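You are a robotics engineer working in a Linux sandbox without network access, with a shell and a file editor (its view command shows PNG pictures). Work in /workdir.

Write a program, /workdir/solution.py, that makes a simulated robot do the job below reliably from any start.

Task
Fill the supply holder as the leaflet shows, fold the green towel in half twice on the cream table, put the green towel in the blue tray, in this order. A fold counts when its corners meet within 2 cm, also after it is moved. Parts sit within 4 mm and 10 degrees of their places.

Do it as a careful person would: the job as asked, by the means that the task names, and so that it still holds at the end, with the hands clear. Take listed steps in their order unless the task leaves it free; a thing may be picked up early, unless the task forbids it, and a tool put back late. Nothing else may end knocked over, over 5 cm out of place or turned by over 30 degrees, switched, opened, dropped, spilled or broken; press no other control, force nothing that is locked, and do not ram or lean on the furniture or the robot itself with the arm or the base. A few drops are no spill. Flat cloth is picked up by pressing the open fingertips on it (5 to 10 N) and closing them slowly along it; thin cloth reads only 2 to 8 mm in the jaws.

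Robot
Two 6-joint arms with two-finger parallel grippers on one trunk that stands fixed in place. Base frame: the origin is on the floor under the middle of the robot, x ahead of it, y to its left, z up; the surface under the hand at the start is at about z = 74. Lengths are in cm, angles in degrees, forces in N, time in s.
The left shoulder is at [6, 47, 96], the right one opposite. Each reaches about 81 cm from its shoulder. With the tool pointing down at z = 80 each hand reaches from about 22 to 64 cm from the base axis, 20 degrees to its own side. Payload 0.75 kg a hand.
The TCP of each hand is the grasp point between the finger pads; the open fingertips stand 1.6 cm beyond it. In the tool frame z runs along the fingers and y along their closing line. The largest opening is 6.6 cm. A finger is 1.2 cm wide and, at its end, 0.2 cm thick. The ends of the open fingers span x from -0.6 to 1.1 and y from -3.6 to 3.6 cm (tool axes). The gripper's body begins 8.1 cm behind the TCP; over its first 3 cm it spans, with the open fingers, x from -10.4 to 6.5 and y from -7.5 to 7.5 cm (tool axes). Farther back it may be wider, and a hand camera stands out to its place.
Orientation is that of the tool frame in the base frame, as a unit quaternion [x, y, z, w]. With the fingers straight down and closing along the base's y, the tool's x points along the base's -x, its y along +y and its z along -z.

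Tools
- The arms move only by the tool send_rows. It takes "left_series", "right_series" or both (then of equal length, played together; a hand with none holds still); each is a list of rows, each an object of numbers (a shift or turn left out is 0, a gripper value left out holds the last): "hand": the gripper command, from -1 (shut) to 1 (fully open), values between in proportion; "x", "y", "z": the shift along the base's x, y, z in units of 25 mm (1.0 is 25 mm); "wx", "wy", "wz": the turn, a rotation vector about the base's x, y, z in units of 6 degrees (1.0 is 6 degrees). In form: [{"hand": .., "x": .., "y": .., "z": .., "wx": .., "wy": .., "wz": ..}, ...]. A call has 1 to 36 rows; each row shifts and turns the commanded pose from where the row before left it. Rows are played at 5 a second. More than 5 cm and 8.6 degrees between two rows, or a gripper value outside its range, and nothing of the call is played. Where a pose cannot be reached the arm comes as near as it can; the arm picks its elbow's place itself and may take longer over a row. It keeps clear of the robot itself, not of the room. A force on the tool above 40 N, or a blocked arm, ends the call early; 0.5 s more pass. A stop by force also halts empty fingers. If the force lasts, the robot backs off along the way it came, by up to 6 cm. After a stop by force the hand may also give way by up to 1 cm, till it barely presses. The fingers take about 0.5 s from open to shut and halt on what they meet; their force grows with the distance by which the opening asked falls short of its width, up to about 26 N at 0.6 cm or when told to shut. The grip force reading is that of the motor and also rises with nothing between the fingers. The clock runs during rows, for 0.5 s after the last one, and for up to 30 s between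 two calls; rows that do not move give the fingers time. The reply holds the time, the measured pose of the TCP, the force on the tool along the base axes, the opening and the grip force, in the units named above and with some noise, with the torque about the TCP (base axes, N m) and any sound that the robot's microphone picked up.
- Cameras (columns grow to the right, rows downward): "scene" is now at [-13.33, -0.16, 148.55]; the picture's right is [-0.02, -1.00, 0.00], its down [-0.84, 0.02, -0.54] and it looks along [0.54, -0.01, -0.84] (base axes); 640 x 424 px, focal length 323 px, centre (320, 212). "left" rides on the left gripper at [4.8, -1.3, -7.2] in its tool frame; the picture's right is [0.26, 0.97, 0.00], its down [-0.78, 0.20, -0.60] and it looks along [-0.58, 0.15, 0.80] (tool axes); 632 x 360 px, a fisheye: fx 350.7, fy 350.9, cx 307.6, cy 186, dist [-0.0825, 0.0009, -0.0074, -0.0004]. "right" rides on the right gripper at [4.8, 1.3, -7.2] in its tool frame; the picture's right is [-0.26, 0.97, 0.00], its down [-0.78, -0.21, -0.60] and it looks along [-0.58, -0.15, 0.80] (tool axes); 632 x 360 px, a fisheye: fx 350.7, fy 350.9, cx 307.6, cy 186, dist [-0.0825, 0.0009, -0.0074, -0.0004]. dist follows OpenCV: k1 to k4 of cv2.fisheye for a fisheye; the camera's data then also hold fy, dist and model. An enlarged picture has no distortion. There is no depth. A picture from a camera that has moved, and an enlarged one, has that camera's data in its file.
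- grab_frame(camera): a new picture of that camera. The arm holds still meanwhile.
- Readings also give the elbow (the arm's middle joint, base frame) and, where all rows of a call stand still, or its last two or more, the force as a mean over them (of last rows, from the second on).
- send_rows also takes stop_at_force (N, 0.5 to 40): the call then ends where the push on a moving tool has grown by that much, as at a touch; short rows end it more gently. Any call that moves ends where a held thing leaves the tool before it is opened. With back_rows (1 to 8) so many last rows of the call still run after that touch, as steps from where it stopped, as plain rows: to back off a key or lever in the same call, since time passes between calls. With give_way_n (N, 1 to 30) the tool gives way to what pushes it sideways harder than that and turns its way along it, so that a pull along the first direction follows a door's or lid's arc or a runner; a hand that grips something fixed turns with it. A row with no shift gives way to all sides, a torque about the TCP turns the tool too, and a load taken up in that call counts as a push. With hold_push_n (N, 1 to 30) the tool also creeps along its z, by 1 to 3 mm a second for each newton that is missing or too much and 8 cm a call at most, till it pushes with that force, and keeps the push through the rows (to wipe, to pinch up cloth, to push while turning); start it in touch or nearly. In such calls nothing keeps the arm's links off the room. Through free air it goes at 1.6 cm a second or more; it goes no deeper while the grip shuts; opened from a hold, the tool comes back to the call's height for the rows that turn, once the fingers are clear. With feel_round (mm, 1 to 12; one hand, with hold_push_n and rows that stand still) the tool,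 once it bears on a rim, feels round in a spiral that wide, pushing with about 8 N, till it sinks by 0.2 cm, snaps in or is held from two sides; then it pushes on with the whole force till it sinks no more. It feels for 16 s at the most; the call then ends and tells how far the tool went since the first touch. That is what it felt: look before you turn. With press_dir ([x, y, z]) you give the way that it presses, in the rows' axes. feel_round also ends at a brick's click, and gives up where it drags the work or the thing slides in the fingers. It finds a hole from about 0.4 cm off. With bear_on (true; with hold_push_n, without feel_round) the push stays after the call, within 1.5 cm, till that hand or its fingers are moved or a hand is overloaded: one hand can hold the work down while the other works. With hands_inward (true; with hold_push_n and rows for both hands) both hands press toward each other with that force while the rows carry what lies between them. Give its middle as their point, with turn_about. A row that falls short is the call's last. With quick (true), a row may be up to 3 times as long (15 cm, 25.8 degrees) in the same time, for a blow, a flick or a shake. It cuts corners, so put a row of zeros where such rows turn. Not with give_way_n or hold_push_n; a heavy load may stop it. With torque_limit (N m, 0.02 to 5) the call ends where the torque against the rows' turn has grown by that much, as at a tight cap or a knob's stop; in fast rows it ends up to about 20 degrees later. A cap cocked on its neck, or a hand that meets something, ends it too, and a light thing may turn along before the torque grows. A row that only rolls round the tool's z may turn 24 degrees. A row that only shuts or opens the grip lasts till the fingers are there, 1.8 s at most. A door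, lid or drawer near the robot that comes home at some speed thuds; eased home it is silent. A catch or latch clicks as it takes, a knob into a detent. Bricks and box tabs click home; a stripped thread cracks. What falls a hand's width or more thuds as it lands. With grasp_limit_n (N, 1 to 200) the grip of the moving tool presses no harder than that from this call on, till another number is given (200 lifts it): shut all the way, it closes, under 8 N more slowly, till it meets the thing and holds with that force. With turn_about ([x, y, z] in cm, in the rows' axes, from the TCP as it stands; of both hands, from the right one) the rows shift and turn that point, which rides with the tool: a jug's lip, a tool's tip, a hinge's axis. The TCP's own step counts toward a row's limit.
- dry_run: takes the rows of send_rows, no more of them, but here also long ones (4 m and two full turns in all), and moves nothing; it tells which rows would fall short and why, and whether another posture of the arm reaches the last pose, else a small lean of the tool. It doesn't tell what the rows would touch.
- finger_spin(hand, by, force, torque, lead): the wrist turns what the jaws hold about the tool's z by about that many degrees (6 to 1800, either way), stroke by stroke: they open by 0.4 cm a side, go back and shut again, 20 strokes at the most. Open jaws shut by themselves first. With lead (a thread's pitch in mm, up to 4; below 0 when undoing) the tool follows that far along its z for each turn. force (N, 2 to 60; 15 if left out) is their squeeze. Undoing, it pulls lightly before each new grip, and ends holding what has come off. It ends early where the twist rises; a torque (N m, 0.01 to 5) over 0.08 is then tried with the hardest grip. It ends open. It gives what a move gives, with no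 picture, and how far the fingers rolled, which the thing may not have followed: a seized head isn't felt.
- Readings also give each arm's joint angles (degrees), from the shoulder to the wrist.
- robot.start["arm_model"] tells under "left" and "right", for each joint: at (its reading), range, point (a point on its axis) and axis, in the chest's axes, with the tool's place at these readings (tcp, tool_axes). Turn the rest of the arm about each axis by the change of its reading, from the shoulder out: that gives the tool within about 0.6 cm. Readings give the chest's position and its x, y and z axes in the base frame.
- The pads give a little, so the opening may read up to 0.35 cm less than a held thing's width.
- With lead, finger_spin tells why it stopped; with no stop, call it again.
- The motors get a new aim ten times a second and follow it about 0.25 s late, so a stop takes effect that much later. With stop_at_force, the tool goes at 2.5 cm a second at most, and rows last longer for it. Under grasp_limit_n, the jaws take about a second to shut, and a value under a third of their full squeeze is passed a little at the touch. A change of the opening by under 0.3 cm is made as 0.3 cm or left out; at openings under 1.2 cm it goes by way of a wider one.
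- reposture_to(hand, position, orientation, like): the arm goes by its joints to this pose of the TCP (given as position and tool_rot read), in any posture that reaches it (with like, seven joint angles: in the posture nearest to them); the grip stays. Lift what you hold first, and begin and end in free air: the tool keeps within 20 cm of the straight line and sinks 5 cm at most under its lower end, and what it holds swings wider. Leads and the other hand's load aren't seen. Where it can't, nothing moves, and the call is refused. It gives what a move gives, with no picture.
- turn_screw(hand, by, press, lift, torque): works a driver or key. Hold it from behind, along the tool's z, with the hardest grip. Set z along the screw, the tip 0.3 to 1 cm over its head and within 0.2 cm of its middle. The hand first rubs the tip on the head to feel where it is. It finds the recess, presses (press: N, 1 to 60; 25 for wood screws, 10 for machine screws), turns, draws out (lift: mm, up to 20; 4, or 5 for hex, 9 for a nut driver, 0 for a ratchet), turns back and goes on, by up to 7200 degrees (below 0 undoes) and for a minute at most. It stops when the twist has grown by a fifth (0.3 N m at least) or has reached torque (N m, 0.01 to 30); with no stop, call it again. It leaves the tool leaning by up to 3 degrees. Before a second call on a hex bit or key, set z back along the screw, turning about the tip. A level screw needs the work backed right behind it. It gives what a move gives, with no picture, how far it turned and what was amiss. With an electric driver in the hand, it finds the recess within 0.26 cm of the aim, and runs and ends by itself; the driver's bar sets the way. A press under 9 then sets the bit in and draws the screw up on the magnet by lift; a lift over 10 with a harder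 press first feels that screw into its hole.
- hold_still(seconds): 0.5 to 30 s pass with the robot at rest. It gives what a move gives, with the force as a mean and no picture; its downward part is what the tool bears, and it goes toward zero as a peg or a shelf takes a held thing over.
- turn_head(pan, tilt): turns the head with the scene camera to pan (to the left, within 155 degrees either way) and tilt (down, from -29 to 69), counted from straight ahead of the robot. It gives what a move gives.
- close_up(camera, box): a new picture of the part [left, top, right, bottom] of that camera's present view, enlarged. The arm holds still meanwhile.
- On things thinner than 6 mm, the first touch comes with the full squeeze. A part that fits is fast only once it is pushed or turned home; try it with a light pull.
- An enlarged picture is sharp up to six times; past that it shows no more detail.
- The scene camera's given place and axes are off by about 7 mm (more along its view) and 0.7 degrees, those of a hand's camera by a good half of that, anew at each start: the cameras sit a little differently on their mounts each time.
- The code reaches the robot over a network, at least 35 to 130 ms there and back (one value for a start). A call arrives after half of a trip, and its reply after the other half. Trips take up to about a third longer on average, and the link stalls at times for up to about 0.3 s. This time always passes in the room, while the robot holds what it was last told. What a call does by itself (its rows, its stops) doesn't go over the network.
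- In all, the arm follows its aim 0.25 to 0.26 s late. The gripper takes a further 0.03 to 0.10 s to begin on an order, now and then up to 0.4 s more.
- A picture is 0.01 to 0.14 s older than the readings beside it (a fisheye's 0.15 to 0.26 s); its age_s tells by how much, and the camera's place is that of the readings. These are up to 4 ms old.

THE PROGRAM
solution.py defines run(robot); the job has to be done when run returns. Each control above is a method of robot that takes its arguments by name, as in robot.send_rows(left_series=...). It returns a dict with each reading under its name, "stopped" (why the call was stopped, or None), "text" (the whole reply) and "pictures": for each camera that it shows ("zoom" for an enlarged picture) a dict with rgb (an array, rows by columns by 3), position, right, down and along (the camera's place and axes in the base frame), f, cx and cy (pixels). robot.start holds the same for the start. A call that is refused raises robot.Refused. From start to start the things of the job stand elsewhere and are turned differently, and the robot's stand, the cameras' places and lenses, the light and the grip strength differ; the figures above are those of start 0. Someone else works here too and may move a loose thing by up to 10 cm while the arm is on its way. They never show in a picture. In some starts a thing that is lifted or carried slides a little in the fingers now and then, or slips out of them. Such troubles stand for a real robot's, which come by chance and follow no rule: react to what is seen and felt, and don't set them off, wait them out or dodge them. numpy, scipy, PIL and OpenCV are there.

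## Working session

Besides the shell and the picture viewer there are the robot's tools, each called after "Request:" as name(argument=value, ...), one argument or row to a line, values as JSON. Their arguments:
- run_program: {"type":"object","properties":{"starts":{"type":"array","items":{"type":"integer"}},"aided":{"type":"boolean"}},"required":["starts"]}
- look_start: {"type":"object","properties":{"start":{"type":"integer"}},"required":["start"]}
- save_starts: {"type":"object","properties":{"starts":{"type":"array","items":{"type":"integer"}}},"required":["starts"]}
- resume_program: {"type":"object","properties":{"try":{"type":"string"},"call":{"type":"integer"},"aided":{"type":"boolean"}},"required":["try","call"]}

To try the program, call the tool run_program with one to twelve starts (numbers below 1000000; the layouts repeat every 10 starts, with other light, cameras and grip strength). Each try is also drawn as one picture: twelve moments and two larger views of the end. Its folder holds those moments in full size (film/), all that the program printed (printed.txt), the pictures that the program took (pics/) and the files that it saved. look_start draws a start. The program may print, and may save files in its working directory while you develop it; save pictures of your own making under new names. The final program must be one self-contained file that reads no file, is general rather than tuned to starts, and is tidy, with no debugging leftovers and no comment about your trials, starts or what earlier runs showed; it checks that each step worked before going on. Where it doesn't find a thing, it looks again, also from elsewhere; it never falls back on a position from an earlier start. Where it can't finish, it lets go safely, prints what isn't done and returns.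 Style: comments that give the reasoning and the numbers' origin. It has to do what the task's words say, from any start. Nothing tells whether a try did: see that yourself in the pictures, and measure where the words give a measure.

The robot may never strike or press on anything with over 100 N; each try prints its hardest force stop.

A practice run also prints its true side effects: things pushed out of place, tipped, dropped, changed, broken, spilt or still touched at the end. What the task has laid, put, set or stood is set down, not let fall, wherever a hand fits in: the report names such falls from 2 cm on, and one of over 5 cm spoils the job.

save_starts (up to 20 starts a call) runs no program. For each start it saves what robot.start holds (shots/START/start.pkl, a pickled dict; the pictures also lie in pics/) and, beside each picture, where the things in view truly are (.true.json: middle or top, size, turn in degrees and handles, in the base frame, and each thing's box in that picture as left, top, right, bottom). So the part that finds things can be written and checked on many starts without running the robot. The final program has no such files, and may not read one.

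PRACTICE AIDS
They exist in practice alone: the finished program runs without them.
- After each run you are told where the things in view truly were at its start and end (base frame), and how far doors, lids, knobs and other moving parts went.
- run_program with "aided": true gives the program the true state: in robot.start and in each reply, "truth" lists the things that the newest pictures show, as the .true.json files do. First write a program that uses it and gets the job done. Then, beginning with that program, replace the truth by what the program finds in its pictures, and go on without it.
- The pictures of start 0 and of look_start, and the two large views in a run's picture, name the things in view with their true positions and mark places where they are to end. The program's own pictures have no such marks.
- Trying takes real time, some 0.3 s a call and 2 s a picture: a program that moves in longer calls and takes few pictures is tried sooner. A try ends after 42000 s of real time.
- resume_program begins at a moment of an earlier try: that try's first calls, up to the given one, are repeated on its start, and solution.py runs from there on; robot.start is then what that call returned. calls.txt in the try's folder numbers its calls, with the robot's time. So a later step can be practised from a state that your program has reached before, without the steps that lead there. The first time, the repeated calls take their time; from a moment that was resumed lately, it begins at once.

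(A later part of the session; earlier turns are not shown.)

```bash
cd /workdir && cat src/20_robot.py src/30_calib.py
```

```text
# ---------------------------------------------------------------- arms

def finger_rings(opening):
    """Cross-sections of both fingers from tip to root, in tool axes, four corners each (measured in side views)."""
    sections = [(1.7, -0.5, 0.75, 0.0, 0.25), (0.85, -0.75, 0.95, 0.0, 0.5), (0.0, -1.0, 1.1, 0.0, 0.8),
                (-1.0, -1.35, 1.3, 0.05, 1.2), (-2.0, -1.7, 1.5, 0.1, 1.6), (-3.0, -2.15, 1.8, 0.15, 2.0),
                (-4.0, -2.6, 2.1, 0.2, 2.3), (-5.5, -3.1, 2.8, 0.3, 2.7)]   # z, x from, x to, inner and outer face
    return np.array([[[[x, side * (opening / 2 + y), z] for x in (x0, x1) for y in (inner, outer)]
                      for z, x0, x1, inner, outer in sections] for side in (-1, 1)])


def hand_points(opening):
    """Points on the outside of the hand, in tool axes: fingers, their rail, and the cameras on both sides."""
    rings = finger_rings(opening)
    boxes = [([-2, -7.6, -9.8], [2, 7.6, -7.3]), ([2, -2.3, -9.4], [6.4, 2.3, -7.0]), ([-12, -2.3, -13.8], [-7, 2.3, -9.4])]
    solid = [np.stack(np.meshgrid(*(np.linspace(a, b, int((b - a) / 1.5) + 2) for a, b in zip(*box))), -1) for box in boxes]
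    return np.vstack([p.reshape(-1, 3) for p in [rings, (rings[:, :, 1] + rings[:, :, 3]) / 2] + solid])


def tool(yaw=0.0, lean=0.0):
    """Tool axes: fingers down, the hand leaning back towards the robot by lean, all turned about the vertical by yaw."""
    return rot([0, 0, yaw]) @ rot([0, -lean, 0]) @ DOWN


class Arm:
    """One arm: its kinematics and what has been learned of the error of its readings.

    'True' poses are in the frame of the scene camera, in which everything is located.
    """

    JOINTS = [0, 1, 3, 4, 5, 6]    # the third of the seven listed joints is locked
    REACH = 59.3                   # shoulder to wrist: 60.6 when stretched, less a margin
    WRIST = 20.0                   # wrist to TCP (arm model)
    # Degrees that each joint's command has to go back before friction lets the joint follow. Measured by
    # reversing them, and taken a little low so as not to overshoot; the shoulder's holds at 50 cm of reach.
    PLAY = np.array([0.35, 1.3, 0.9, 0.2, 0.1, 0.0])

    def __init__(self, rig, side):
        self.rig, self.side = rig, side
        self.sign = 1 if side == "left" else -1
        self.model = rig.state["arm_model"][side]
        self.chest = np.array(rig.state["chest position"], float)
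        self.shoulder = self.chest + self.model["point"][1]
        self.sightings = []        # (read TCP, Jacobian, error as turn and shift)
        self.mount = None          # true less given place of the hand camera, tool axes
        self.lead = np.zeros(6)    # where each joint's command stands in its play, from -1 to 1

    def reading(self, name):
        return self.rig.state[f"{self.side}_{name}"]

    @property
    def width(self):
        return self.reading("grip_width")

    def read_pose(self):
        return np.array(self.reading("position"), float), Rotation.from_quat(self.reading("tool_rot")).as_matrix()

    def _kinematics(self, angles):
        """TCP, tool axes, and the Jacobian (turn, shift) per degree of each joint."""
        m, turn, shift, axes, points = self.model, np.eye(3), self.chest, [], []
        for j in self.JOINTS:
            axis, point = np.array(m["axis"][j]), np.array(m["point"][j])
            axes.append(turn @ axis)
            points.append(turn @ point + shift)
            step = rot(axis * (angles[j] - m["at"][j]))
            shift, turn = shift + turn @ (point - step @ point), turn @ step
        tcp, axes = turn @ m["tcp"] + shift, np.array(axes)
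        jacobian = np.hstack([axes, np.radians(np.cross(axes, tcp - np.array(points)))]).T
        return tcp, turn @ np.array(m["tool_axes"]).T, jacobian

    def _jacobian_at(self, pos, axes):
        angles = np.array(self.reading("joint angles"), float)
        for _ in range(25):
            tcp, tool, jacobian = self._kinematics(angles)
            miss = np.r_[rotvec(axes @ tool.T), pos - tcp]
            if norm(miss) < 0.3:
                break
            step = np.linalg.solve(jacobian.T @ jacobian + 1e-3 * np.eye(6), jacobian.T @ miss)
            angles[self.JOINTS] += step / max(1, np.abs(step).max() / 20)
        return jacobian

    @staticmethod
    def _covariance(a, b):
        """Prior of the error at two poses: offsets of the joints (the wrist's are the large ones),
        the scene camera's own error, and a part that changes over a hand's length or two."""
        joints = np.diag(np.square([1.0, 1.0, 1.0, 4.0, 2.0, 3.0]))
        common = np.diag(np.square([0.5] * 3 + [1.0] * 3))
        local = np.diag(np.square([0.5] * 3 + [0.35] * 3)) * np.exp(-0.5 * (norm(a[0] - b[0]) / 15) ** 2)
        return a[1] @ joints @ b[1].T + common + local

    def learn(self, pos, axes):
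        """Note that the tool is truly at this pose now."""
        read_pos, read_axes = self.read_pose()
        error = np.r_[rotvec(axes @ read_axes.T), pos - read_pos]
        self.sightings = [s for s in self.sightings if norm(s[0] - read_pos) > 2.5]
        self.sightings.append((read_pos, self._jacobian_at(read_pos, read_axes), error))
        play = np.diag(np.square([0.35] * 3 + [0.15] * 3) .tolist() * len(self.sightings))
        gram = np.block([[self._covariance(a, b) for b in self.sightings] for a in self.sightings])
        self.weights = np.linalg.solve(gram + play, np.concatenate([s[2] for s in self.sightings]))

    def error(self, pos, axes):
        """Expected error (turn, shift) of the readings at a pose: a Gaussian process over the sightings."""
        if not self.sightings:
            return np.zeros(6)
        here = (pos, self._jacobian_at(pos, axes))
        return np.hstack([self._covariance(here, s) for s in self.sightings]) @ self.weights

    def pose(self):
        """Best estimate of the true pose."""
        pos, axes = self.read_pose()
        error = self.error(pos, axes)
        return pos + error[3:], rot(error[:3]) @ axes

    def to_reading(self, pos, axes):
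        """What the arm will read when it is truly at this pose."""
        error = np.zeros(6)
        for _ in range(2):
            error = self.error(pos - error[3:], rot(-error[:3]) @ axes)
        return pos - error[3:], rot(-error[:3]) @ axes

    def reaches(self, pos, axes):
        pos, axes = self.to_reading(np.asarray(pos, float), axes)
        return norm(pos - self.WRIST * axes[:, 2] - self.shoulder) < self.REACH

    def look(self):
        """A hand picture, its camera placed by the best estimate; view.tcp and view.tool are the pose with it."""
        self.rig.call("hold_still", seconds=0.5)  # the picture is up to 0.26 s old: let the arm settle
        view = View(self.rig.call("grab_frame", camera=self.side)["pictures"][self.side])
        read_pos, read_axes = self.read_pose()
        if self.mount is not None:
            view.pos = view.pos + read_axes @ self.mount
        view = view.moved(self.error(read_pos, read_axes), read_pos)
        view.tcp, view.tool = self.pose()
        return view

    def correct(self, change):
        """Learn from a picture whose camera had to be moved by change (about the TCP) to fit."""
        pos, axes = self.pose()
        self.learn(pos + change[3:], rot(change[:3]) @ axes)

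    def go(self, *poses, **options):
        return self.rig.move({self: poses}, **options)

    def can_go(self, *poses):
        """Whether the robot itself expects to get through these poses."""
        reply = self.rig.robot.dry_run(**{f"{self.side}_series": [row(leg) for leg in self.legs(poses)]})
        return not reply.get(f"{self.side} hand would fall short")

    def legs(self, poses):
        """The (turn, shift) from each of these true poses to the next, beginning where the tool is."""
        read = [self.read_pose()] + [self.to_reading(np.asarray(p, float), r) for p, r in poses]
        return [np.r_[rotvec(b[1] @ a[1].T), b[0] - a[0]] for a, b in zip(read, read[1:])]

    def rows(self, steps):
        """Rows for these steps (turn, shift), with the play added for each joint that reverses."""
        angles, rows = np.array(self.reading("joint angles"), float), []
        for step in steps:
            tcp, _, jacobian = self._kinematics(angles)
            turns = np.linalg.solve(jacobian.T @ jacobian + 1e-5 * np.eye(6), jacobian.T @ step).clip(-20, 20)
            angles[self.JOINTS] += turns
            cross = np.clip(self.lead + np.clip(turns / 0.08, -1, 1), -1, 1) - self.lead
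            self.lead += cross
            play = self.PLAY * [1, norm((tcp - self.shoulder)[:2]) / 50, 1, 1, 1, 1]
            rows.append(row(step + jacobian @ (cross * play / 2)))
        return rows

    def nudge(self, point, shift, down=0.0):
        """Shift a point of the tool (tool axes) sideways by a few millimetres while the tool sinks by down.

        The shift is left to the wrist, whose play is the smallest: half a centimetre tilts the tool by under
        two degrees, and shoulder and elbow need not reverse. A small roll to and fro keeps the wrist from sticking.
        """
        axes = self.pose()[1]
        wrist = self._kinematics(np.array(self.reading("joint angles"), float))[2][:, 3:5]
        moves = wrist[3:] + np.radians(np.cross(wrist[:3].T, axes @ point)).T
        step = wrist @ np.linalg.lstsq(moves[:2], shift[:2], rcond=0.1)[0].clip(-3, 3) - np.r_[0, 0, 0, UP * down]
        roll = np.r_[2 * self.read_pose()[1][:, 2], 0, 0, 0]
        return self.send(self.rows([step / 2 + roll, step / 2 - roll]))["stopped"]

    def send(self, rows, **options):
        return self.rig.call("send_rows", **{f"{self.side}_series": rows}, **options)

    def grip(self, width, rows=3, **options):
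        return self.send([{"hand": hand_value(width)}] + [{}] * (rows - 1), **options)


def hand_value(width):
    """Gripper command for an opening in cm."""
    return float(np.clip(width / 3.3 - 1, -1, 1))


def row(step):
    """A row of send_rows from a turn in degrees and a shift in cm."""
    return dict(zip(("wx", "wy", "wz", "x", "y", "z"), (np.asarray(step, float) / np.repeat([6, 2.5], 3)).tolist()))


SCENE_PIVOT = np.array([50.0, 0.0, TABLE])


class Rig:
    """The robot with its latest readings."""

    def __init__(self, robot):
        self.robot, self.state = robot, dict(robot.start)
        self.left, self.right = Arm(self, "left"), Arm(self, "right")
        self.frame = None                 # the scene camera's whole view, for aiming its enlargements
        self.scene_error = np.zeros(6)    # its true less its given place: turn about SCENE_PIVOT, shift

    def call(self, name, **arguments):
        reply = getattr(self.robot, name)(**arguments)
        self.state.update(reply)
        return reply

    def move(self, paths, speed=15.0, opening=None, **options):
        """Lead one or both tools through lists of true poses, at speed cm/s. Returns why it stopped, or None."""
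        steps = {arm: [] for arm in paths}
        for legs in zip(*(arm.legs(poses) for arm, poses in paths.items())):
            # Five rows a second; 3.4 cm and 6 degrees a row leave room for the play under the rows' limit.
            count = int(np.ceil(max(max(norm(leg[3:]) * 5 / min(speed, 17), norm(leg[:3]) / 6, 2) for leg in legs)))
            for arm, leg in zip(paths, legs):
                steps[arm] += [leg / count] * count
        series = {arm: arm.rows(steps[arm]) for arm in paths}
        for rows in series.values():
            if opening is not None:
                rows[0]["hand"] = hand_value(opening)
        total = len(next(iter(series.values())))
        for first in range(0, total, 36):
            part = {f"{arm.side}_series": rows[first:first + 36] for arm, rows in series.items()}
            stopped = self.call("send_rows", **part, **options)["stopped"]
            if stopped:
                return stopped
        return None

    def park(self):
        """Both hands up and to the sides, where they hide nothing from the scene camera."""
        self.move({arm: [([25, arm.sign * 50, 108], DOWN)] for arm in (self.left, self.right)}, speed=20)

    def aim_head(self, pan, tilt):
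        self.call("turn_head", pan=pan, tilt=tilt)
        self.call("hold_still", seconds=0.5)
        self.frame = View(self.call("grab_frame", camera="scene")["pictures"]["scene"])

    def zoom(self, points, margin=4):
        """An enlarged scene picture that shows these points."""
        frame = self.frame.moved(self.scene_error, SCENE_PIVOT)
        uv = frame.project(np.asarray(points, float).reshape(-1, 3))
        low = np.clip(uv.min(0) - margin, 0, frame.size - 20)
        high = np.clip(uv.max(0) + margin, low + 19, frame.size - 1)
        reply = self.call("close_up", camera="scene", box=[int(v) for v in np.r_[low, high]])
        return View(reply["pictures"]["zoom"]).moved(self.scene_error, SCENE_PIVOT)

# ---------------------------------------------------------------- where the hands truly are

def greenness(rgb):
    """How far green exceeds both other colours: about 0.16 on the towel's checks, 0 on table and tray."""
    c = blur(rgb, 0.7)
    return np.clip((c[..., 1] - np.maximum(c[..., 0], c[..., 2])) / (c.sum(2) + 30), 0, 1)


def finger_mask(arm, view, margin=9):
    """The pixels of a hand picture that the fingers or the lens's dark corners may hide."""
    mask = np.zeros(view.rgb.shape[:2], np.uint8)
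    for rings in finger_rings(arm.width):
        uv = view.project(view.tcp + rings @ view.tool.T)
        for near, far in zip(uv, uv[1:]):
            cv2.fillConvexPoly(mask, cv2.convexHull(np.vstack([near, far]).astype(np.int32)), 1)
    pixels = np.dstack(np.meshgrid(np.arange(view.size[0]), np.arange(view.size[1])))
    return cv2.dilate(mask | (norm(pixels - view.centre) > 312), disc(margin))


def find_mount(arm, view):
    """Correct the hand camera's place on its mount from where the two black fingertips show. False if they don't."""
    tips = view.tcp + np.array([[0.6, s * (arm.width / 2 + 0.06), TIP] for s in (-1, 1)]) @ view.tool.T
    value, seen = blur(view.rgb, 1.0).max(2), []
    for tip, side in zip(tips, (-1, 1)):
        expected = view.project(tip)
        inner = view.project(tip + view.tool @ [0.2, side * 0.6, -1.8]).astype(int)  # well inside that finger
        level = np.median(value[inner[1] - 8:inner[1] + 9, inner[0] - 8:inner[0] + 9])
        dark = (value < 1.4 * level + 20).astype(np.uint8)
        labels = cv2.connectedComponents(dark & cv2.dilate(cv2.morphologyEx(dark, cv2.MORPH_OPEN, disc(4)), disc(4)))[1]
        pixels = np.argwhere(labels == labels[inner[1], inner[0]])[:, ::-1]
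        pixels = pixels[norm(pixels - expected) < 45]
        if labels[inner[1], inner[0]] == 0 or len(pixels) < 100:
            return False
        outward = unit(view.project(tip + view.tool @ [0.1, -side * 0.04, 0]) - expected)
        seen.append(pixels[np.argsort(pixels @ outward)[-3:]].mean(0))
    fit = least_squares(lambda d: (view.project(tips - view.tool @ d) - seen).ravel(), np.zeros(3))
    if np.abs(fit.fun).max() > 3.5 or norm(fit.x) > 1.2:
        return False
    arm.mount = fit.x
    view.pos = view.pos + view.tool @ fit.x
    return True


def match_towel(view, mask, plan, pattern, span):
    """Move a hand camera till its picture of the flat towel matches pattern (greenness on plan).

    All turns up to span degrees are tried, since the checks repeat. Returns (correlation, change).
    """
    uv = np.dstack(np.meshgrid(np.arange(6, view.size[0] - 6, 4), np.arange(4, view.size[1] - 4, 4))).reshape(-1, 2)
    uv = uv[(mask[uv[:, 1], uv[:, 0]] == 0) & (view.rays(uv)[:, 2] < -0.55)]
    rays, green, tcp = view.rays(uv), greenness(view.rgb), view.tcp

    def standard(values):
        return (values - values.mean(-1, keepdims=True)) / (values.std(-1, keepdims=True) + 1e-6)

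    def hits(change, every):
        turn = rot(change[:3])
        origin, d = tcp + turn @ (view.pos - tcp) + change[3:], rays[::every] @ turn.T
        return plan.index(origin + d * (plan.z - origin[2]) / d[:, 2:])

    def refine(change, reference, seen, every):
        def misfit(x):
            return standard(sample(reference, hits(x, every))) - seen

        def slopes(x):  # wide differences: the look-up resolves 1/32 pixel only
            return np.column_stack([(misfit(x + e) - misfit(x - e)) / (2 * e.max())
                                    for e in np.diag([0.1] * 3 + [0.03] * 3)])
        fit = least_squares(misfit, change, slopes, loss="soft_l1", f_scale=0.5, max_nfev=25, x_scale=[3] * 3 + [1] * 3)
        return 1 - np.mean(fit.fun ** 2) / 2, fit.x

    coarse, seen = blur(pattern, 0.35 / plan.cell), standard(sample(blur(green, 4), uv[::5]))
    shifts = np.array(list(itertools.product(np.arange(-2, 2.1), repeat=2)))
    candidates = []
    for turn in itertools.product(np.arange(-span, span + 0.1, 2), repeat=3):
        scores = standard(sample(coarse, hits(np.r_[turn, 0, 0, 0], 5) + shifts[:, None] / plan.cell)) @ seen
        candidates.append((scores.max(), np.r_[turn, shifts[scores.argmax()], 0]))
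    candidates.sort(key=lambda c: -c[0])
    _, best = max((refine(c, coarse, seen, 5) for _, c in candidates[:8]), key=lambda c: c[0])
    return refine(best, blur(pattern, 0.1 / plan.cell), standard(sample(blur(green, 1), uv)), 1)


def sight_towel(arm, towel):
    """Learn the arm's error here from a hand picture of the flat towel. False if the towel doesn't match."""
    view = arm.look()
    if arm.mount is None:
        find_mount(arm, view)
    score, change = match_towel(view, finger_mask(arm, view), towel.plan, towel.pattern, 3 if arm.sightings else 9)
    if score > 0.8:
        arm.correct(change)
    log('sight',arm.side,score,change,arm.mount)
    return score > 0.8
```

```bash
cd /workdir && cat src/40_survey.py
```

```text
# ---------------------------------------------------------------- finding the things

WORK_AREA = ([15, -65], [100, 65])                # the table top as far as the arms reach, and some more
OVERVIEW = [[22, 56, TABLE], [22, -50, TABLE], [90, 60, TABLE + 14], [90, -50, TABLE]]
HEAD_VIEWS = [(5, 50), (20, 46), (-10, 54)]       # pan and tilt; the first shows all of WORK_AREA


class Leaflet(Solid):
    """The leaflet as an obstacle: a sheet on its foot line, leaning back by at least 15 degrees."""

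    def __init__(self, left, right):
        back = np.cross(unit(left - right), UP)
        super().__init__((left + right) / 2, np.column_stack([back, unit(left - right), UP]) @ rot([0, 15, 0]))
        self.half = norm(left - right) / 2

    def gap(self, points):
        return box_gap(points, [0, -self.half, -5], [20, self.half, 29])


def block(low, high):
    """The eight corners of a box."""
    return np.array(list(itertools.product(*zip(low, high))), float)


def rectangles(view, colour, z, size):
    """Patches of a colour that might be a level rectangle of this size (long, short), the likeliest first:
    the middle of each, and axes with x along its long side."""
    plan, found = Plan(*WORK_AREA, 0.3, z), []
    for contour in blobs(plan.draw(view, colour_map(view, colour)) > 0.4, close=2, least=0.4 * np.prod(size) / 0.09):
        middle, sides, angle = cv2.minAreaRect(contour)
        misfit = norm(np.log(np.sort(sides)[::-1] * plan.cell / size)) + 1 - cv2.contourArea(contour) / np.prod(sides)
        yaw = angle + (90 if sides[1] > sides[0] else 0)
        found.append((misfit, at(plan.place(middle), TABLE), rot([0, 0, (yaw + 90) % 180 - 90])))
    return [f[1:] for f in sorted(found, key=lambda f: f[0]) if f[0] < 1.0]


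def fit_in_scene(view, thing):
    """The thing moved to where a scene picture shows it, and the share of its edges found there.

    Its known size tells its distance, so its height over the table shows the camera's own error.
    """
    start = rough_shift(view, thing, 1.6)
    change, share = align(view, thing, [0.5, 0.5, 6, 2, 2, 1.5], (12, 8, 6, 4, 3, 2), start=start)
    return thing.moved(change, thing.pos), share


def find_holder(rig, overview):
    size = [Holder.WIDTH, Holder.DEPTH]
    for middle, _ in rectangles(overview, "wood", TABLE + 1, size)[:3]:
        view = rig.zoom(middle + block([-11, -15, 0], [11, 15, 4]))
        for middle, axes in rectangles(view, "wood", TABLE + 1, size)[:1]:
            ways = [axes @ rot([0, 0, turn]) for turn in (90, -90)]
            holder, share = max((fit_in_scene(view, Holder(middle - way[:, 0] * size[1] / 2, way)) for way in ways),
                                key=lambda fit: fit[1])
            if share > 0.5:
                return holder
    return None


def find_tray(rig, overview):
    for middle, _ in rectangles(overview, "blue", TABLE + 2, 2 * Tray.HALF + 1)[:2]:
        view = rig.zoom(middle + block([-19, -16, 0], [19, 16, 4]))
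        for middle, axes in rectangles(view, "blue", TABLE + 2, 2 * Tray.HALF + 1)[:1]:
            tray, share = fit_in_scene(view, Tray(middle, axes))
            if share > 0.4:
                return tray
    return None


def find_table_edge(rig, overview):
    """x of the table's near edge in front of the robot, or of as much of it as the robot's stand lets be seen."""
    plan = Plan([15, -22], [60, 22], 0.25, TABLE)
    top = cv2.morphologyEx((plan.draw(overview, colour_map(overview, "cream")) > 0.5).astype(np.uint8), cv2.MORPH_OPEN, disc(1))
    return plan.low[0] + plan.cell * np.percentile(top.argmax(1)[top.any(1)], 30) if top.any() else None


def read_panel(view, contour):
    """If the patch is the leaflet's drawing of the filled holder from above: which part is at which seat."""
    hull = cv2.convexHull(contour)
    corners = cv2.approxPolyDP(hull, 0.04 * cv2.arcLength(hull, True), True)[:, 0].astype(np.float32)
    if len(corners) != 4 or cv2.contourArea(contour) < 0.85 * cv2.contourArea(hull):
        return None
    corners = corners[[np.argmax(corners @ way) for way in ([-1, 1], [1, 1], [1, -1], [-1, -1])]]
    half, depth = Holder.WIDTH / 2, Holder.DEPTH   # the drawing has the pockets at the bottom, the pegs at the top
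    to_picture = cv2.getPerspectiveTransform(np.float32([[0, half], [0, -half], [depth, -half], [depth, half]]), corners)
    seats = Holder.PEGS + Holder.POCKETS
    match = np.zeros((len(PARTS), len(seats)))
    for (i, part), (j, seat) in itertools.product(enumerate(PARTS), enumerate(seats)):
        on_peg = j < len(Holder.PEGS)
        if on_peg == part.name.endswith("spool") and (on_peg or part.radius < seat[2]):
            circle = ring([*seat[:2], 0], 0.3 if part.top_radius < 1 else 0.72 * part.radius)[:, :2]
            uv = cv2.perspectiveTransform(circle[None].astype(np.float32), to_picture)[0]
            shade = sample(colour_map(view, part.colour), uv)
            if part.colour == "orange":   # the bottle's white shoulder is larger than its cap, and not like wood
                uv = cv2.perspectiveTransform(ring([*seat[:2], 0], 1.15)[None, :, :2].astype(np.float32), to_picture)[0]
                shade = np.minimum(sample(colour_map(view, "white") + colour_map(view, "cream"), uv), 1)
            match[i, j] = shade.mean()
    chosen = linear_sum_assignment(-match)
    if np.sort(match[chosen])[1] < 0.4 or match[chosen].min() == 0:   # five clear ones also settle the sixth
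        return None
    return {PARTS[i].name: seats[j] for i, j in zip(*chosen)}


def find_leaflet(rig, overview):
    """The seat of each part as the leaflet shows it, and the leaflet itself; None if it cannot be read."""
    def drawings(view, least):
        for contour in blobs(colour_map(view, "wood") > 0.3, close=1, least=least):
            shape = filled(cv2.convexHull(contour), view.rgb.shape)
            size = np.sqrt(shape.sum())
            around = cv2.dilate(shape, disc(0.15 * size + 1)) > cv2.dilate(shape, disc(0.05 * size))
            if colour_map(view, "white")[around].mean() > 0.4:
                yield contour

    found = list(drawings(overview, 60))
    if not found:
        return None
    view = rig.zoom(overview.on_plane(np.vstack(found), TABLE), margin=18)
    pixels = view.rgb.reshape(-1, 3)
    view.maps["table"] = np.median(pixels[pixels.min(1) > np.median(pixels.min(1))], axis=0) * CREAM / PAPER
    for contour in drawings(view, 1000):
        seats = read_panel(view, contour)
        if seats:
            sheet = max(blobs(colour_map(view, "white") > 0.5, close=3),
                        key=lambda c: cv2.pointPolygonTest(c, contour.mean(0), True))
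            ground = view.on_plane(sheet, TABLE)
            hull = ground[cv2.convexHull(ground[:, :2].astype(np.float32), returnPoints=False)[:, 0]]
            sides = list(zip(hull, np.roll(hull, -1, axis=0)))   # anticlockwise: the near ones run from left to right
            start, end = max(sides, key=lambda side: side[0][1] - side[1][1])
            way = unit(end - start)
            foot = (ground - start)[np.abs((ground - start) @ np.cross(UP, way)) < 2] @ way
            return seats, Leaflet(start + foot.min() * way, start + foot.max() * way)
    return None


class Towel:
    """The towel as a scene picture shows it from above: its green pattern, its outline, and the outline's
    corners (near left, near right, far right, far left)."""

    def __init__(self, view, rough):
        self.view, self.plan = view, Plan(rough.min(0) - 12, rough.max(0) + 12, 0.1, TABLE + 0.1)
        self.pattern = self.plan.draw(view, greenness(view.rgb))
        checks = filled(blobs(self.pattern > 0.05, close=10)[0], self.plan.shape)
        # Its pale stripes reach up to 0.7 cm beyond the green checks, and are a tenth greener than the table.
        top = blur(self.plan.draw(view, view.rgb), 0.8) + 2
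        tint = np.log(top[..., 1] / top[..., 0])
        bare = self.plan.draw(view, colour_map(view, "cream")) * (1 - cv2.dilate(checks, disc(9)))
        tint -= blur(tint * bare, 20) / (blur(bare, 20) + 1e-6)
        cloth = checks | (tint > 0.06) & (top.min(2) > 30) & cv2.dilate(checks, disc(7))
        self.outline = self.plan.place(blobs(cv2.morphologyEx(cloth, cv2.MORPH_OPEN, disc(1)), close=10)[0])
        self.middle = (self.outline.min(0) + self.outline.max(0)) / 2
        angle = cv2.minAreaRect(self.outline[:, :2].astype(np.float32))[2]
        self.axes = rot([0, 0, (angle + 45) % 90 - 45])
        ways = np.array([[-1, 1, 0], [-1, -1, 0], [1, -1, 0], [1, 1, 0]]) @ self.axes.T
        self.corners = self.outline[np.argmax(self.outline @ ways.T, axis=0)]

    def edge(self, point, way, half=1.2):
        """Where a path 2 * half wide through point, going that way, leaves the towel."""
        offsets = self.outline - at(point, self.plan.z)
        along = offsets[np.abs(offsets @ np.cross(UP, way)) < half] @ way
        return at(point, TABLE) + way * along.max()


def find_towel(rig, overview):
    plan = Plan(*WORK_AREA, 0.3, TABLE)
    for contour in blobs(plan.draw(overview, colour_map(overview, "green")) > 0.4, close=4, least=100 / 0.09)[:1]:
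        rough = plan.place(contour)
        return Towel(rig.zoom(block(rough.min(0) - [3, 3, 0], rough.max(0) + [3, 3, 2])), rough)
    return None


def look_for(rig, finder, what, overview=None):
    """Run a finder on a picture of the table; failing that, clear the view and try with the head turned."""
    found = finder(rig, overview or rig.zoom(OVERVIEW))
    for head in HEAD_VIEWS if found is None else ():
        rig.park()
        rig.aim_head(*head)
        found = finder(rig, rig.zoom(OVERVIEW))
        if found is not None:
            if head != HEAD_VIEWS[0]:
                rig.aim_head(*HEAD_VIEWS[0])
            break
    if found is None:
        raise Trouble(f"cannot find {what}")
    return found


def level_scene(rig, holder, tray, eye):
    """Correct the scene camera, along its view and about the forward axis, so that both things stand on the table."""
    places = np.array([holder.world([Holder.DEPTH / 2, 0, 0]), tray.pos])
    along = unit(SCENE_PIVOT - eye)
    slopes = np.c_[np.radians(places[:, 1] - SCENE_PIVOT[1]), [along[2]] * 2]
    roll, shift = np.linalg.solve(slopes.T @ slopes + np.diag([0.1, 0.02]), slopes.T @ (TABLE - places[:, 2]))
    rig.scene_error = np.r_[roll, 0, 0, shift * along]
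    return [thing.moved(rig.scene_error, SCENE_PIVOT).levelled() for thing in (holder, tray)]


def locate(view, part, feet, others=(), mask=None, lift=0.0):
    """The part standing at the best of these places, or None. lift is how far its height may be off."""
    part = part.posed(part.pos, np.eye(3))
    foot, score = best_foot(view, part, feet, mask)
    if score < 0.55:
        return None
    part = part.posed(foot, np.eye(3))
    pixels = view.focal[0] / norm(foot - view.pos)   # per cm
    reaches = [max(k * pixels, 2) for k in (0.4, 0.25, 0.15, 0.08, 0.05)]
    change, share = align(view, part, [0, 0, 0, 0.5, 0.5, lift], reaches, others=others, mask=mask)
    return part.moved(change, foot) if share > 0.35 else None


def area(middle, half, z, cell=0.5):
    """A list of places on a level grid round middle."""
    return Plan(middle[:2] - half, middle[:2] + half + cell, cell, z).points.reshape(-1, 3)
```

```bash
cd /workdir && cat src/50_fill.py
```

```text
# ---------------------------------------------------------------- filling the holder

PAD = np.array([0.12, 0.0, 0.7])   # the middle of the finger pads, tool axes
GRIP = 20                          # N: holds the parts against the push into their seats and spares the bottle


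class Filler:
    """Puts the parts into the holder with the left hand."""

    def __init__(self, rig, holder, leaflet, seats):
        self.rig, self.arm, self.holder, self.leaflet, self.seats = rig, rig.left, holder, leaflet, seats
        self.parts = {}      # by name, where last seen
        self.seated = set()

    def seat(self, part):
        """Where the part's foot belongs."""
        return self.holder.world([*self.seats[part.name][:2], Holder.FLOOR])

    def others(self, part):
        return [p for name, p in self.parts.items() if name != part.name]

    def survey(self):
        view = self.rig.zoom(self.holder.pos + block([-26, -16, 0], [16, 24, 6]))
        feet = area(self.holder.pos, 28, TABLE)
        feet = feet[view.inside(view.project(feet))]
        for part in PARTS:
            if part.name not in self.seated:
                found = locate(view, part, feet)
                log(part.name,found and found.pos)
                if found:
                    self.parts[part.name] = found

    @staticmethod
    def grip_height(part):
        """Of the pads over the part's foot: the fingertips have to stay above the rail when it is in a pocket."""
        return 1.9 if part.name.endswith("spool") else 2.7

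    @staticmethod
    def opening(part):
        return min(2 * part.radius + 2.0, 6.5)

    def grasp_pose(self, part, foot, axes):
        return foot + UP * self.grip_height(part) - axes @ PAD, axes

    @staticmethod
    def clearance(pose, points, obstacles):
        return min(thing.distance(pose[0] + points @ pose[1].T).min() for thing in obstacles)

    def plans(self, part):
        """Tool axes for picking the part up and for setting it down, the roomiest pairs first.

        Both have the same lean, so that the part stays upright; a lean also gives reach.
        """
        obstacles, found = self.others(part) + [self.holder, self.leaflet], []
        front = heading(self.holder.axes[:, 0])
        for lean in (10, 15, 20, 25, 0):
            choices = []
            for foot, opening, yaws in ((part.pos, self.opening(part), range(-100, 101, 10)),
                                        (self.seat(part), 2 * part.radius + 0.9, range(-40, 41, 10))):
                poses = {yaw: self.grasp_pose(part, foot, tool(front + yaw, lean)) for yaw in yaws}
                choices.append([(min(self.clearance(pose, hand_points(opening), obstacles), 1.0) - 0.004 * abs(yaw), pose[1])
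                                for yaw, pose in poses.items() if self.arm.reaches(pose[0] + UP * 5, pose[1])])
            found += [(min(a, b) + 0.3 * (a + b) - 0.01 * abs(lean - 10), pick, place)
                      for (a, pick), (b, place) in itertools.product(*choices)]
        found.sort(key=lambda plan: -plan[0])
        log('plans',[(round(s,2),rotvec(a@DOWN.T).round(),rotvec(b@DOWN.T).round()) for s,a,b in found[:1]])
        return [plan[1:] for plan in found]

    def travel(self, pos, axes, held=None, opening=None):
        """Up, across and down, no higher than is needed to clear the things on the way by 1.5 cm."""
        now, now_axes = self.arm.pose()
        points, obstacles = hand_points(opening or self.arm.width), list(self.parts.values())
        if held:
            points = np.vstack([points, held.world(ring([0, 0, 0], held.radius, 1.0)[:, :3]), held.pos])
            obstacles = self.others(held)
        turn, shares = rotvec(axes @ now_axes.T), np.linspace(0, 1, int(norm(pos - now)) + 4)
        way = np.vstack([at(now + t * (pos - now), 0) + points @ (rot(t * turn) @ now_axes).T for t in shares])
        height = min(now[2], pos[2])
        while min(thing.distance(way + UP * height).min() for thing in obstacles + [self.holder]) < 1.5:
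            height += 0.5
        stopped = self.arm.go((at(now, max(height, now[2])), now_axes), (at(pos, max(height, pos[2])), axes), (pos, axes),
                              speed=17, opening=opening)
        log(' travel',round(height-TABLE,1),self.arm.pose()[0]-pos,stopped)
        self.check_grip(held)
        if norm(self.arm.pose()[0] - pos) > 2:   # the high corner of the way was just out of reach
            self.arm.go((pos, axes), speed=10)

    def check_grip(self, held):
        if held and abs(self.arm.width - 2 * held.radius) > 0.8:
            raise Setback(f"the {held.name} is not in the fingers")

    def sight_holder(self, view, others, span):
        """Learn the arm's error here from the holder's edges in a hand picture; returns the corrected picture."""
        mask = finger_mask(self.arm, view)
        start = rough_shift(view, self.holder, span, others, mask)
        spread = np.array([1.5, 1.5, 1.5, 0.5, 0.5, 0.4]) * span
        change, share = align(view, self.holder, spread, (12, 8, 5, 3, 2, 2), view.tcp, start, others, mask)
        log(' holder',change,round(share,2),len(seen_edges(view,self.holder,others,mask)[0]))
        keep(view,[self.holder.moved(change,view.tcp)]+others[-1:],others[:-1],mask)
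        if share < 0.4:
            return False
        self.arm.correct(-change)
        return True

    def sight_held(self, view, held):
        """The held part in tool axes, from a hand picture; None if it doesn't show where it should."""
        part = held.posed(view.tcp + view.tool @ held.pos, view.tool @ held.axes)
        mask = finger_mask(self.arm, view, 5)
        pivot = part.world([0, 0, self.grip_height(part)])
        change, share = align(view, part, [3, 3, 0, 0.3, 0.3, 0.3], (20, 14, 9, 6, 4, 3, 2), pivot, others=[self.holder], mask=mask)
        part = part.moved(change, pivot)
        log(' held',change,round(share,2),part.axes[:,2])
        return part.posed(view.tool.T @ (part.pos - view.tcp), view.tool.T @ part.axes)

    def in_room(self, held):
        tcp, axes = self.arm.pose()
        return held.posed(tcp + axes @ held.pos, axes @ held.axes)

    def hover(self, part):
        """Get the open hand over the part, following it if it has been moved. Returns it as seen from there
        and the tool axes for picking it up and for setting it down."""
        for _ in range(3):
            pick, place = self.plans(part)[0]
            above = at(self.grasp_pose(part, part.pos, pick)[0], TABLE + part.height + 3.5)
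            self.travel(above, pick, opening=self.opening(part))
            view = self.arm.look()
            mask = finger_mask(self.arm, view)
            seen = locate(view, part, area(part.pos, 11, TABLE), self.others(part) + [self.holder], mask, lift=0.4)
            log(' seen',seen and seen.pos-part.pos)
            keep(view,[seen or part],[],mask)
            if seen is None:
                break
            if norm(seen.pos - part.pos) < 1.5:
                return seen, pick, place
            part = self.parts[part.name] = seen.levelled()
        raise Setback(f"the {part.name} is no longer where it was")

    def pick(self, part):
        """Take the part up; returns it in tool axes, and the tool axes for setting it down."""
        arm = self.arm
        seen, pick, place = self.hover(part)
        pos, _ = self.grasp_pose(part, seen.pos, pick)
        arm.go((at(pos, arm.pose()[0][2] - 1), pick), (pos + UP, pick), speed=10)
        arm.go((pos, pick), speed=5)
        miss = pos - arm.pose()[0]
        log(' at',miss)
        if norm(miss[:2]) > 0.2:
            arm.nudge(PAD, miss)
        tcp, axes = arm.pose()
        arm.grip(0, rows=5, grasp_limit_n=GRIP)
        log(' grip',arm.width,arm.pose()[0]-pos)
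        held = seen.posed(axes.T @ (seen.pos - tcp) * [1, 0, 1], axes.T)
        self.check_grip(held)
        return held, place

    def sight(self, held):
        view = self.arm.look()
        held = self.sight_held(view, held)
        self.sight_holder(view, self.others(held) + [self.in_room(held)], 0.6)
        log(' foot',self.in_room(held).pos-self.seat(held),'true',tfoot(self.rig,held))
        return held

    def lower(self, held, rim):
        """Steer the part down into its seat in small steps, till it bears on something.

        The seats leave 0.17 cm of room a side. The arm is soft, so the push is gentle as long as the command
        is no more than 0.6 cm ahead of the part; on the rim, it then drops in as soon as it is steered right.
        """
        seat, ahead, stalls = self.seat(held), 0.0, 0
        for _ in range(22):
            miss = self.in_room(held).pos - seat
            over, off = miss[2] - rim, norm(miss[:2])
            if over > 0.7:
                down = over - 0.4
            elif over > -0.3:
                down = 0.3 if off < 0.12 + 0.3 * max(over, 0) or over < 0.1 else 0.0
            else:
                down = np.clip(miss[2] + 0.2, 0.3, 0.6)
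            down = min(down, max(0.6 - ahead, 0) if over < 0.15 else 9)
            stalls += ahead > 0.45
            log('   step',miss,round(down,2),round(ahead,2),self.arm.reading('force'))
            if miss[2] < 0.1 or stalls > (0 if miss[2] < 0.4 else 4):
                return
            self.arm.nudge(held.pos, -miss * (0.8 if off > 0.06 else 0), down)
            self.check_grip(held)
            sunk = miss[2] - (self.in_room(held).pos - seat)[2]
            ahead = max(ahead + down - sunk, 0) if over - sunk < 0.15 else 0.0

    def place(self, held, axes):
        arm, seat = self.arm, self.seat(held)
        rim = (Holder.PEG_TOP if held.name.endswith("spool") else Holder.RAIL_TOP) - Holder.FLOOR
        self.travel(seat + UP * (rim + 1.7) - axes @ held.pos, axes, held)
        held = self.sight(held)
        for _ in range(5):
            part = self.in_room(held)
            if norm((part.pos - seat)[:2]) > 0.8 or part.axes[2, 2] < 0.997 or part.pos[2] < seat[2] + rim + 0.3:
                tcp, now = arm.pose()
                axes = rot(np.degrees(np.cross(part.axes[:, 2], UP))) @ now
                pos = seat + UP * (rim + 1.0) - axes @ held.pos
                arm.go((at(tcp, pos[2] + 0.8), now), (pos + 0.8 * UP, axes), (pos, axes), speed=6)
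                held = self.sight(held)
            self.lower(held, rim)
            held = self.sight(held)
            if self.in_room(held).pos[2] < seat[2] + 0.4:
                break
            log(' RETRY')
        arm.grip(2 * held.radius + 0.9, rows=3)
        tcp, now = arm.pose()
        arm.go((tcp + UP * (held.height - self.grip_height(held) + 2.5), now), speed=10)
        self.parts[held.name] = held.posed(seat, np.eye(3))
        self.seated.add(held.name)

    def fill(self):
        for part in PARTS:
            log('==',part.name)
            for _ in range(3):
                try:
                    self.place(*self.pick(self.parts[part.name]))
                    break
                except Setback as setback:
                    log('SETBACK',setback)
                    tcp, axes = self.arm.pose()
                    self.arm.go((at(tcp, max(tcp[2], TABLE + 13)), axes), opening=6.5)
                    self.rig.park()
                    self.survey()
```

```bash
cd /workdir && cat src/60_cloth.py dev/devlib.py dev/exp22.py dev/exp18.py build.sh dev/lib.py
```

```text
# ---------------------------------------------------------------- folding the towel

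AHEAD, LEFT = np.eye(3)[:2]
PRESS = dict(hold_push_n=7, press_dir=[0, 0, -1])   # the task text asks for 5 to 10 N on flat cloth


def tips(xy, height, axes):
    """The pose that has the middle of the fingertips this high over the table."""
    return at(xy, TABLE + height) - TIP * axes[:, 2], axes


class Folder:
    """Folds the towel and takes it to the tray.

    The cloth is stiff and slippery: held by its corners it curls. So the first fold is made by lifting the
    towel along the crease, and the second by carrying one end of the taut strip over to the other.
    """

    def __init__(self, rig, edge):
        self.rig, self.edge = rig, edge
        self.arms = (rig.left, rig.right)
        self.crease_x = max(edge + 2.0, 30.0)   # near the table's edge, where both arms reach across

    def reachable(self, arm, xy, height, axes):
        """The fingertips' pose, with the hand leaning back towards the robot as far as the reach asks."""
        for lean in range(0, 31, 2):
            pose = tips(xy, height, rot([0, -lean, 0]) @ axes)
            if arm.reaches(*pose):
                break
        return pose

    def carry(self, paths, speed=12):
        """Move with cloth in the fingers. A move stops when the cloth settles flatter in them, so go on from there."""
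        for _ in range(4):
            arm, poses = next(iter(paths.items()))
            points = [arm.pose()[0]] + [pos for pos, _ in poses]
            stopped = self.rig.move(paths, speed)
            here = arm.pose()[0]
            log('  carried',[(a.pose()[0]-p[-1][0],a.width) for a,p in paths.items()],stopped and stopped[:50])
            if not stopped and norm(here - points[-1]) < 2.5:
                return
            leg = np.argmin([norm(here - a) + norm(b - here) - norm(b - a) for a, b in zip(points, points[1:])])
            leg = min(leg + (not stopped), len(poses) - 1)   # no stop: that pose was out of reach
            paths = {arm: poses[leg:] for arm, poses in paths.items()}

    def touch_down(self, goals, opening):
        """Set the open fingertips of one or both hands down at these (point, tool axes) and keep them pressed."""
        def over(height):
            return {arm: [tips(point, height, axes)] for arm, (point, axes) in goals.items()}

        self.rig.move(over(5), 17, opening)
        self.rig.move(over(2), 8)
        self.rig.move(over(0.9), 5)
        self.rig.call("send_rows", **{f"{arm.side}_series": [{}] * 6 for arm in goals}, bear_on=True, **PRESS)
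        log('  down',[(tipof(a)-at(g[0],TABLE),a.reading('force'),a.reading('ft_torque')) for a,g in goals.items()])

    def close(self, arms, opening, follow=np.zeros(3)):
        """Shut the pressed fingers slowly, while the hand shifts by follow."""
        rows = [{"hand": hand_value(w), **row(np.r_[0, 0, 0, follow / 11])} for w in np.linspace(opening, 0, 12)[1:]]
        if self.rig.call("send_rows", **{f"{arm.side}_series": rows + [{}] for arm in arms}, grasp_limit_n=200, **PRESS)["stopped"]:
            self.rig.call("send_rows", **{f"{arm.side}_series": [{"hand": -1}] for arm in arms})
        log('  shut',[(tipof(a),a.width) for a in arms])

    def sweep(self, arm, edge, inward, axes, opening, tilt):
        """Gather all layers at an edge: the outer finger, a little lower, starts on the bare table and pushes
        them against the inner one, which stands still. Pinched from above, only the top layer would come."""
        middle = edge + inward * (opening / 2 - 0.7)
        axes = self.reachable(arm, middle + inward * opening / 2, 5, rot(np.cross(inward, UP) * tilt) @ axes)[1]
        self.touch_down({arm: (middle, axes)}, opening)
        self.close([arm], opening, inward * opening / 2)

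    def clear(self, arms):
        self.rig.move({arm: [([30, arm.sign * 40, 100], DOWN)] for arm in arms}, 17)

    def look(self, low, high):
        box = block(at(low, TABLE), at(high, TABLE + 3))
        return Towel(self.rig.zoom(box), box)

    def calibrate(self, towel):
        """Learn both arms' errors over the flat towel, in the postures in which they will grasp it."""
        left, right = self.arms
        x = max(self.crease_x + 7, towel.middle[0] - 8)
        for arm, stations in ((right, [((towel.middle[0] - 10, -12), 14, DOWN), None, ((towel.middle[0], -8), 9, tool(180))]),
                              (left, [((x, 15), 9, DOWN), ((x, 4), 9, DOWN)])):
            for station in stations:
                if station is None:
                    arm.go(tips((38, -18), 16, tool(90)), speed=17)
                    continue
                pose = self.reachable(arm, *station)
                arm.go((pose[0] + 5 * UP, pose[1]), pose, speed=17, opening=6.6)
                sight_towel(arm, towel)
            arm.go(tips((42, arm.sign * 20), 14, tool(-arm.sign * 90)), speed=17)

    def first_fold(self, towel):
        """Pinch the towel on its long middle line near both ends, lift it till the halves hang together,
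        and lay them down towards the robot."""
        corners = towel.corners
        ends = (corners[0] + corners[3]) / 2, (corners[1] + corners[2]) / 2
        along = unit(ends[0] - ends[1])
        goals = {}
        for arm, end in zip(self.arms, ends):
            point = end - arm.sign * 3 * along
            goals[arm] = point, tool(heading(along) - 90 - arm.sign * 90)
        self.rig.move({arm: [tips(point, 7, axes)] for arm, (point, axes) in goals.items()}, 17, 6.0)
        for arm in self.arms:
            sight_towel(arm, towel)
        self.touch_down(goals, 6.0)
        self.close(self.arms, 6.0)
        log('pinched',cs(self.rig,towel.middle))
        half = norm(goals[self.arms[0]][0] - goals[self.arms[1]][0]) / 2 - 0.3   # a little slack
        lay = [(15, 14, 0), (11, 10, 10), (6, 5, 20), (2, 2, 30), (0, 1.5, 30)]   # beyond the crease, height, lean
        self.carry({arm: [tips(point, 6, axes), tips(point, 15, axes)]
                    + [tips((self.crease_x + 1.3 + x, arm.sign * half), z, rot([0, -lean, 0]) @ tool(-arm.sign * 90))
                       for x, z, lean in lay] for arm, (point, axes) in goals.items()})
        self.rig.call("send_rows", **{f"{arm.side}_series": [{"hand": hand_value(2.5)}, {}] for arm in self.arms})
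        self.rig.move({arm: [(arm.pose()[0] + [-4, 0, 2.5], arm.pose()[1]), (arm.pose()[0] + [-4, 0, 10], tool(-arm.sign * 90))]
                       for arm in self.arms}, 17)
        self.rig.move({arm: [([32, arm.sign * 38, 98], DOWN if arm.sign > 0 else tool(90))] for arm in self.arms}, 17)

    def second_fold(self):
        """Take the strip's left end, draw it up till the right end lies in the middle, and carry it over to that."""
        arm = self.rig.left
        strip = self.look((self.crease_x - 4, -26), (self.crease_x + 20, 26))
        log('FOLD1',fold_err(self.rig),cs(self.rig)); log('  seen',strip.corners[:,:2].ravel()); keept(strip)
        ahead, left = strip.axes.T[:2]
        end = strip.edge(strip.corners[3] - 6.7 * ahead, left)
        self.sweep(arm, end, -left, tool(heading(ahead)), 5.5, 2)
        x = end[0]
        self.carry({arm: [tips((x, y), z, rot([-lean, 0, 0]) @ DOWN) for y, z, lean in ((18, 6, 10), (22, 12, 20), (22, 17, 15))]})
        tail = self.look((x - 11, -10), (x + 11, 4))
        log('dragged',cs(self.rig)); log('  seen',tail.corners[:,:2].ravel()); keept(tail)
        end = tail.edge(tail.corners[2] - 6.7 * AHEAD, -LEFT)

        def over(y, z, lean=0):
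            return self.reachable(arm, end + y * LEFT, z, rot([-lean, 0, 0]) @ DOWN)

        self.carry({arm: [over(19.3, 17), over(12.3, 11), over(6.8, 2.8)]})
        arm.grip(2.5, rows=2)
        # The gathered end stands up like a hem; the half-open fingers tip it over, away from the crease.
        arm.go(over(2.3, 1.8, 10), over(-3.7, 1.6, 25), speed=10)
        arm.go(over(0, 10, 30), ([32, 38, 98], DOWN), speed=17)
        return end

    def transfer(self, end, tray):
        """Lift the folded towel by its open end and lay it into the tray, drawing it towards the robot."""
        arm = self.rig.right
        pack = self.look(end[:2] - [11, 6], end[:2] + [12, 26])
        log('FOLD2',cs(self.rig)); log('  seen',pack.corners[:,:2].ravel()); keept(pack)
        end = pack.edge(pack.corners[2] - 6.0 * AHEAD, -LEFT)
        arm.go(([36, -22, 95], tool(90)), speed=17)
        self.sweep(arm, end, LEFT, tool(180), 6.5, 4)

        def pose(xy, z, yaw, lean):
            return tips(xy, z, rot([0, 0, yaw]) @ rot([lean, 0, 0]) @ tool(180))

        start = end + 4 * LEFT
        lay = [(12.5, 22, 15), (11.5, 17, 20), (6.5, 12, 30), (1.5, 8, 40), (-2.5, 6, 48)]
        lay = [pose(tray.pos + x * AHEAD, z, -90, lean) for x, z, lean in lay]
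        self.carry({arm: [pose(start, 7, 0, 15), pose(start + LEFT, 21, 0, 15), pose((start + lay[0][0]) / 2, 23, -45, 10)] + lay})
        log('laid',cs(self.rig,tray.pos))
        arm.grip(6.6, rows=3)
        tcp, axes = arm.pose()
        arm.go((tcp - 5 * axes[:, 2] + UP, axes), (tcp - 8 * axes[:, 2] + 12 * UP, axes), speed=15)
        arm.go(([25, -50, 105], tool(90)), speed=17)
        log('END',cs(self.rig,tray.pos))

# ---- dev helpers
import pickle as _pickle
LOG=open('log.txt','w')
np.set_printoptions(precision=2,suppress=True,linewidth=200)
import time as _time
_T0=_time.time()
def log(*a): print(f'[{_time.time()-_T0:.0f}]',*a,file=LOG,flush=True)
def truth(rig,name):
    for t in rig.state.get('truth',[]):
        if t['name']==name: return t
def st(arm):
    p,R=arm.pose()
    return f"{arm.side} t={arm.rig.state['t']} p={p} w={rotvec(R@DOWN.T)} F={arm.reading('force')} width={arm.width} gf={arm.reading('gripper_force')}"
def fold_err(rig):
    t=truth(rig,'green towel');c=np.array(t['own_corners']);return f"L {c[3]-c[0]} R {c[2]-c[1]} open {t['lies_open']} top {t['top_z']}"
def tipof(a):
    p,R=a.pose(); return p+TIP*R[:,2]
_K=[0]
def keep(view,things,others=(),mask=None):
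    im=view.rgb.copy()
    if mask is not None: im[mask>0]=im[mask>0]//2+np.uint8([40,0,0])
    for t in things:
        for a in seen_edges(view,t,others,mask)[1]: cv2.circle(im,(int(a[0]*16),int(a[1]*16)),11,(0,255,255),-1,cv2.LINE_AA,4)
    _K[0]+=1; cv2.imwrite(f'k{_K[0]:03d}.jpg',im[:,:,::-1])
def tpart(rig,name):
    t=next((t for t in rig.state.get('truth',[]) if all(w in t['name'] for w in name.split())),None)
    return t and (t['centre'],t['tilt'])
def tfoot(rig,part):
    t=next((t for t in rig.state.get('truth',[]) if all(w in t['name'] for w in part.name.split())),None)
    return t and (np.array(t['centre'])-[0,0,part.height/2+74.8],t['tilt'])

def cs(rig,shot=None):
    if shot is not None: rig.zoom(shot+block([-17,-22,0],[17,22,5]))
    t=truth(rig,'green towel')
    if not t: return 'no truth'
    c=np.array(t['own_corners']);return f"{c.round(1).tolist()} max {norm(c[:,None]-c[None]).max():.1f} top {t['top_z']}"
def keept(t):
    im=t.plan.draw(t.view,t.view.rgb)[90:-90,90:-90].copy()
    for a in t.plan.index(t.outline[::3])-90: im[int(np.clip(a[1],0,im.shape[0]-1)),int(np.clip(a[0],0,im.shape[1]-1))]=(255,0,0)
    _K[0]+=1; cv2.imwrite(f'k{_K[0]:03d}.jpg',np.rot90(im.transpose(1,0,2),2)[:,:,::-1])
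def startup(robot):
    rig=Rig(robot); rig.park(); rig.aim_head(*HEAD_VIEWS[0]); o=rig.zoom(OVERVIEW)
    holder,tray=level_scene(rig,look_for(rig,find_holder,'holder',o),look_for(rig,find_tray,'tray',o),o.pos)
    o=o.moved(rig.scene_error,SCENE_PIVOT)
    return rig,o,holder,tray,look_for(rig,find_table_edge,'edge',o),look_for(rig,find_towel,'towel',o)
def run(robot):
    rig,o,holder,tray,edge,towel=startup(robot); log(edge,tray.pos,towel.corners[:,:2].ravel(),cs(rig))
    A=rig.left; A.go((at(towel.middle+[-10,12,0],90),DOWN),speed=20); sight_towel(A,towel); rig.park()
    F=Folder(rig,edge); F.calibrate(towel); F.first_fold(towel); end=F.second_fold(); F.transfer(end,tray)
def run(robot):
    rig=Rig(robot); rig.park(); rig.aim_head(*HEAD_VIEWS[0]); o=rig.zoom(OVERVIEW)
    holder,tray=level_scene(rig,look_for(rig,find_holder,'holder',o),look_for(rig,find_tray,'tray',o),o.pos)
    o=o.moved(rig.scene_error,SCENE_PIVOT)
    seats,leaflet=look_for(rig,find_leaflet,'leaflet',o); edge=look_for(rig,find_table_edge,'edge',o); towel=look_for(rig,find_towel,'towel',o)
    log(rig.scene_error,holder.pos,tray.pos,leaflet.pos,leaflet.half,edge,towel.middle)
    F=Filler(rig,holder,leaflet,seats); F.survey(); A=rig.left
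    A.go((at(towel.middle+[-10,12,0],90),DOWN),speed=20); sight_towel(A,towel)
    p=holder.world([0,0,12]); A.go((p,tool(0,10)))
    F.sight_holder(A.look(),list(F.parts.values()),1.4)
    F.fill()
    rig.park(); rig.zoom(holder.pos+block([-2,-12,0],[14,12,8]))
    for part in PARTS: log(part.name,tfoot(rig,part))
#!/bin/bash
# [CAL=file.pkl] build.sh [extra dev files...]: concatenates the sources into solution.py
cd /workdir
if [ $# -gt 0 ]; then cat src/[1-8]*.py dev/devlib.py "$@" > solution.py; else cat src/*.py > solution.py; fi
if [ -n "$CAL" ]; then echo "CAL='$(base64 -w0 $CAL)'" >> solution.py; fi
python3 -c "import ast;ast.parse(open('solution.py').read())"
import sys,glob,pickle,json,time
sys.path.insert(0,'/workdir/dev')
from off import load,save
for _f in sorted(glob.glob('/workdir/src/[1-8]*.py')): exec(compile(open(_f).read(),_f,'exec'))
np.set_printoptions(precision=2,suppress=True,linewidth=200)
def mkview(d):
    v=View.__new__(View); v.__dict__.update(d); v.maps={}; return v
def grid(ims,cols,f='/workdir/pics/a.png',scale=1):
    h=max(i.shape[0] for i in ims);w=max(i.shape[1] for i in ims)
    ims=[np.dstack([i]*3) if i.ndim==2 else i for i in ims]
    ims=[cv2.copyMakeBorder(i.astype('u1'),0,h-i.shape[0],0,w-i.shape[1],0) for i in ims]
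    ims+=[ims[0]*0]*(-len(ims)%cols)
    m=np.vstack([np.hstack(ims[i:i+cols]) for i in range(0,len(ims),cols)])
    save(f,cv2.resize(m,None,fx=scale,fy=scale,interpolation=cv2.INTER_AREA))
def dots(im,uv,col=(0,255,255),r=0.7):
    for a in np.asarray(uv).reshape(-1,2):
        if np.all(np.abs(a)<5000): cv2.circle(im,(int(a[0]*16),int(a[1]*16)),int(r*16),col,-1,cv2.LINE_AA,4)
    return im
CC=dict(cream=(120,110,60),white=(255,255,255),wood=(200,90,200),green=(0,255,0),blue=(0,80,255),red=(255,0,0),yellow=(255,255,0),orange=(255,140,0))
def classes(v): return sum(colour_map(v,k)[...,None]*np.array(c) for k,c in CC.items()).clip(0,255)
```

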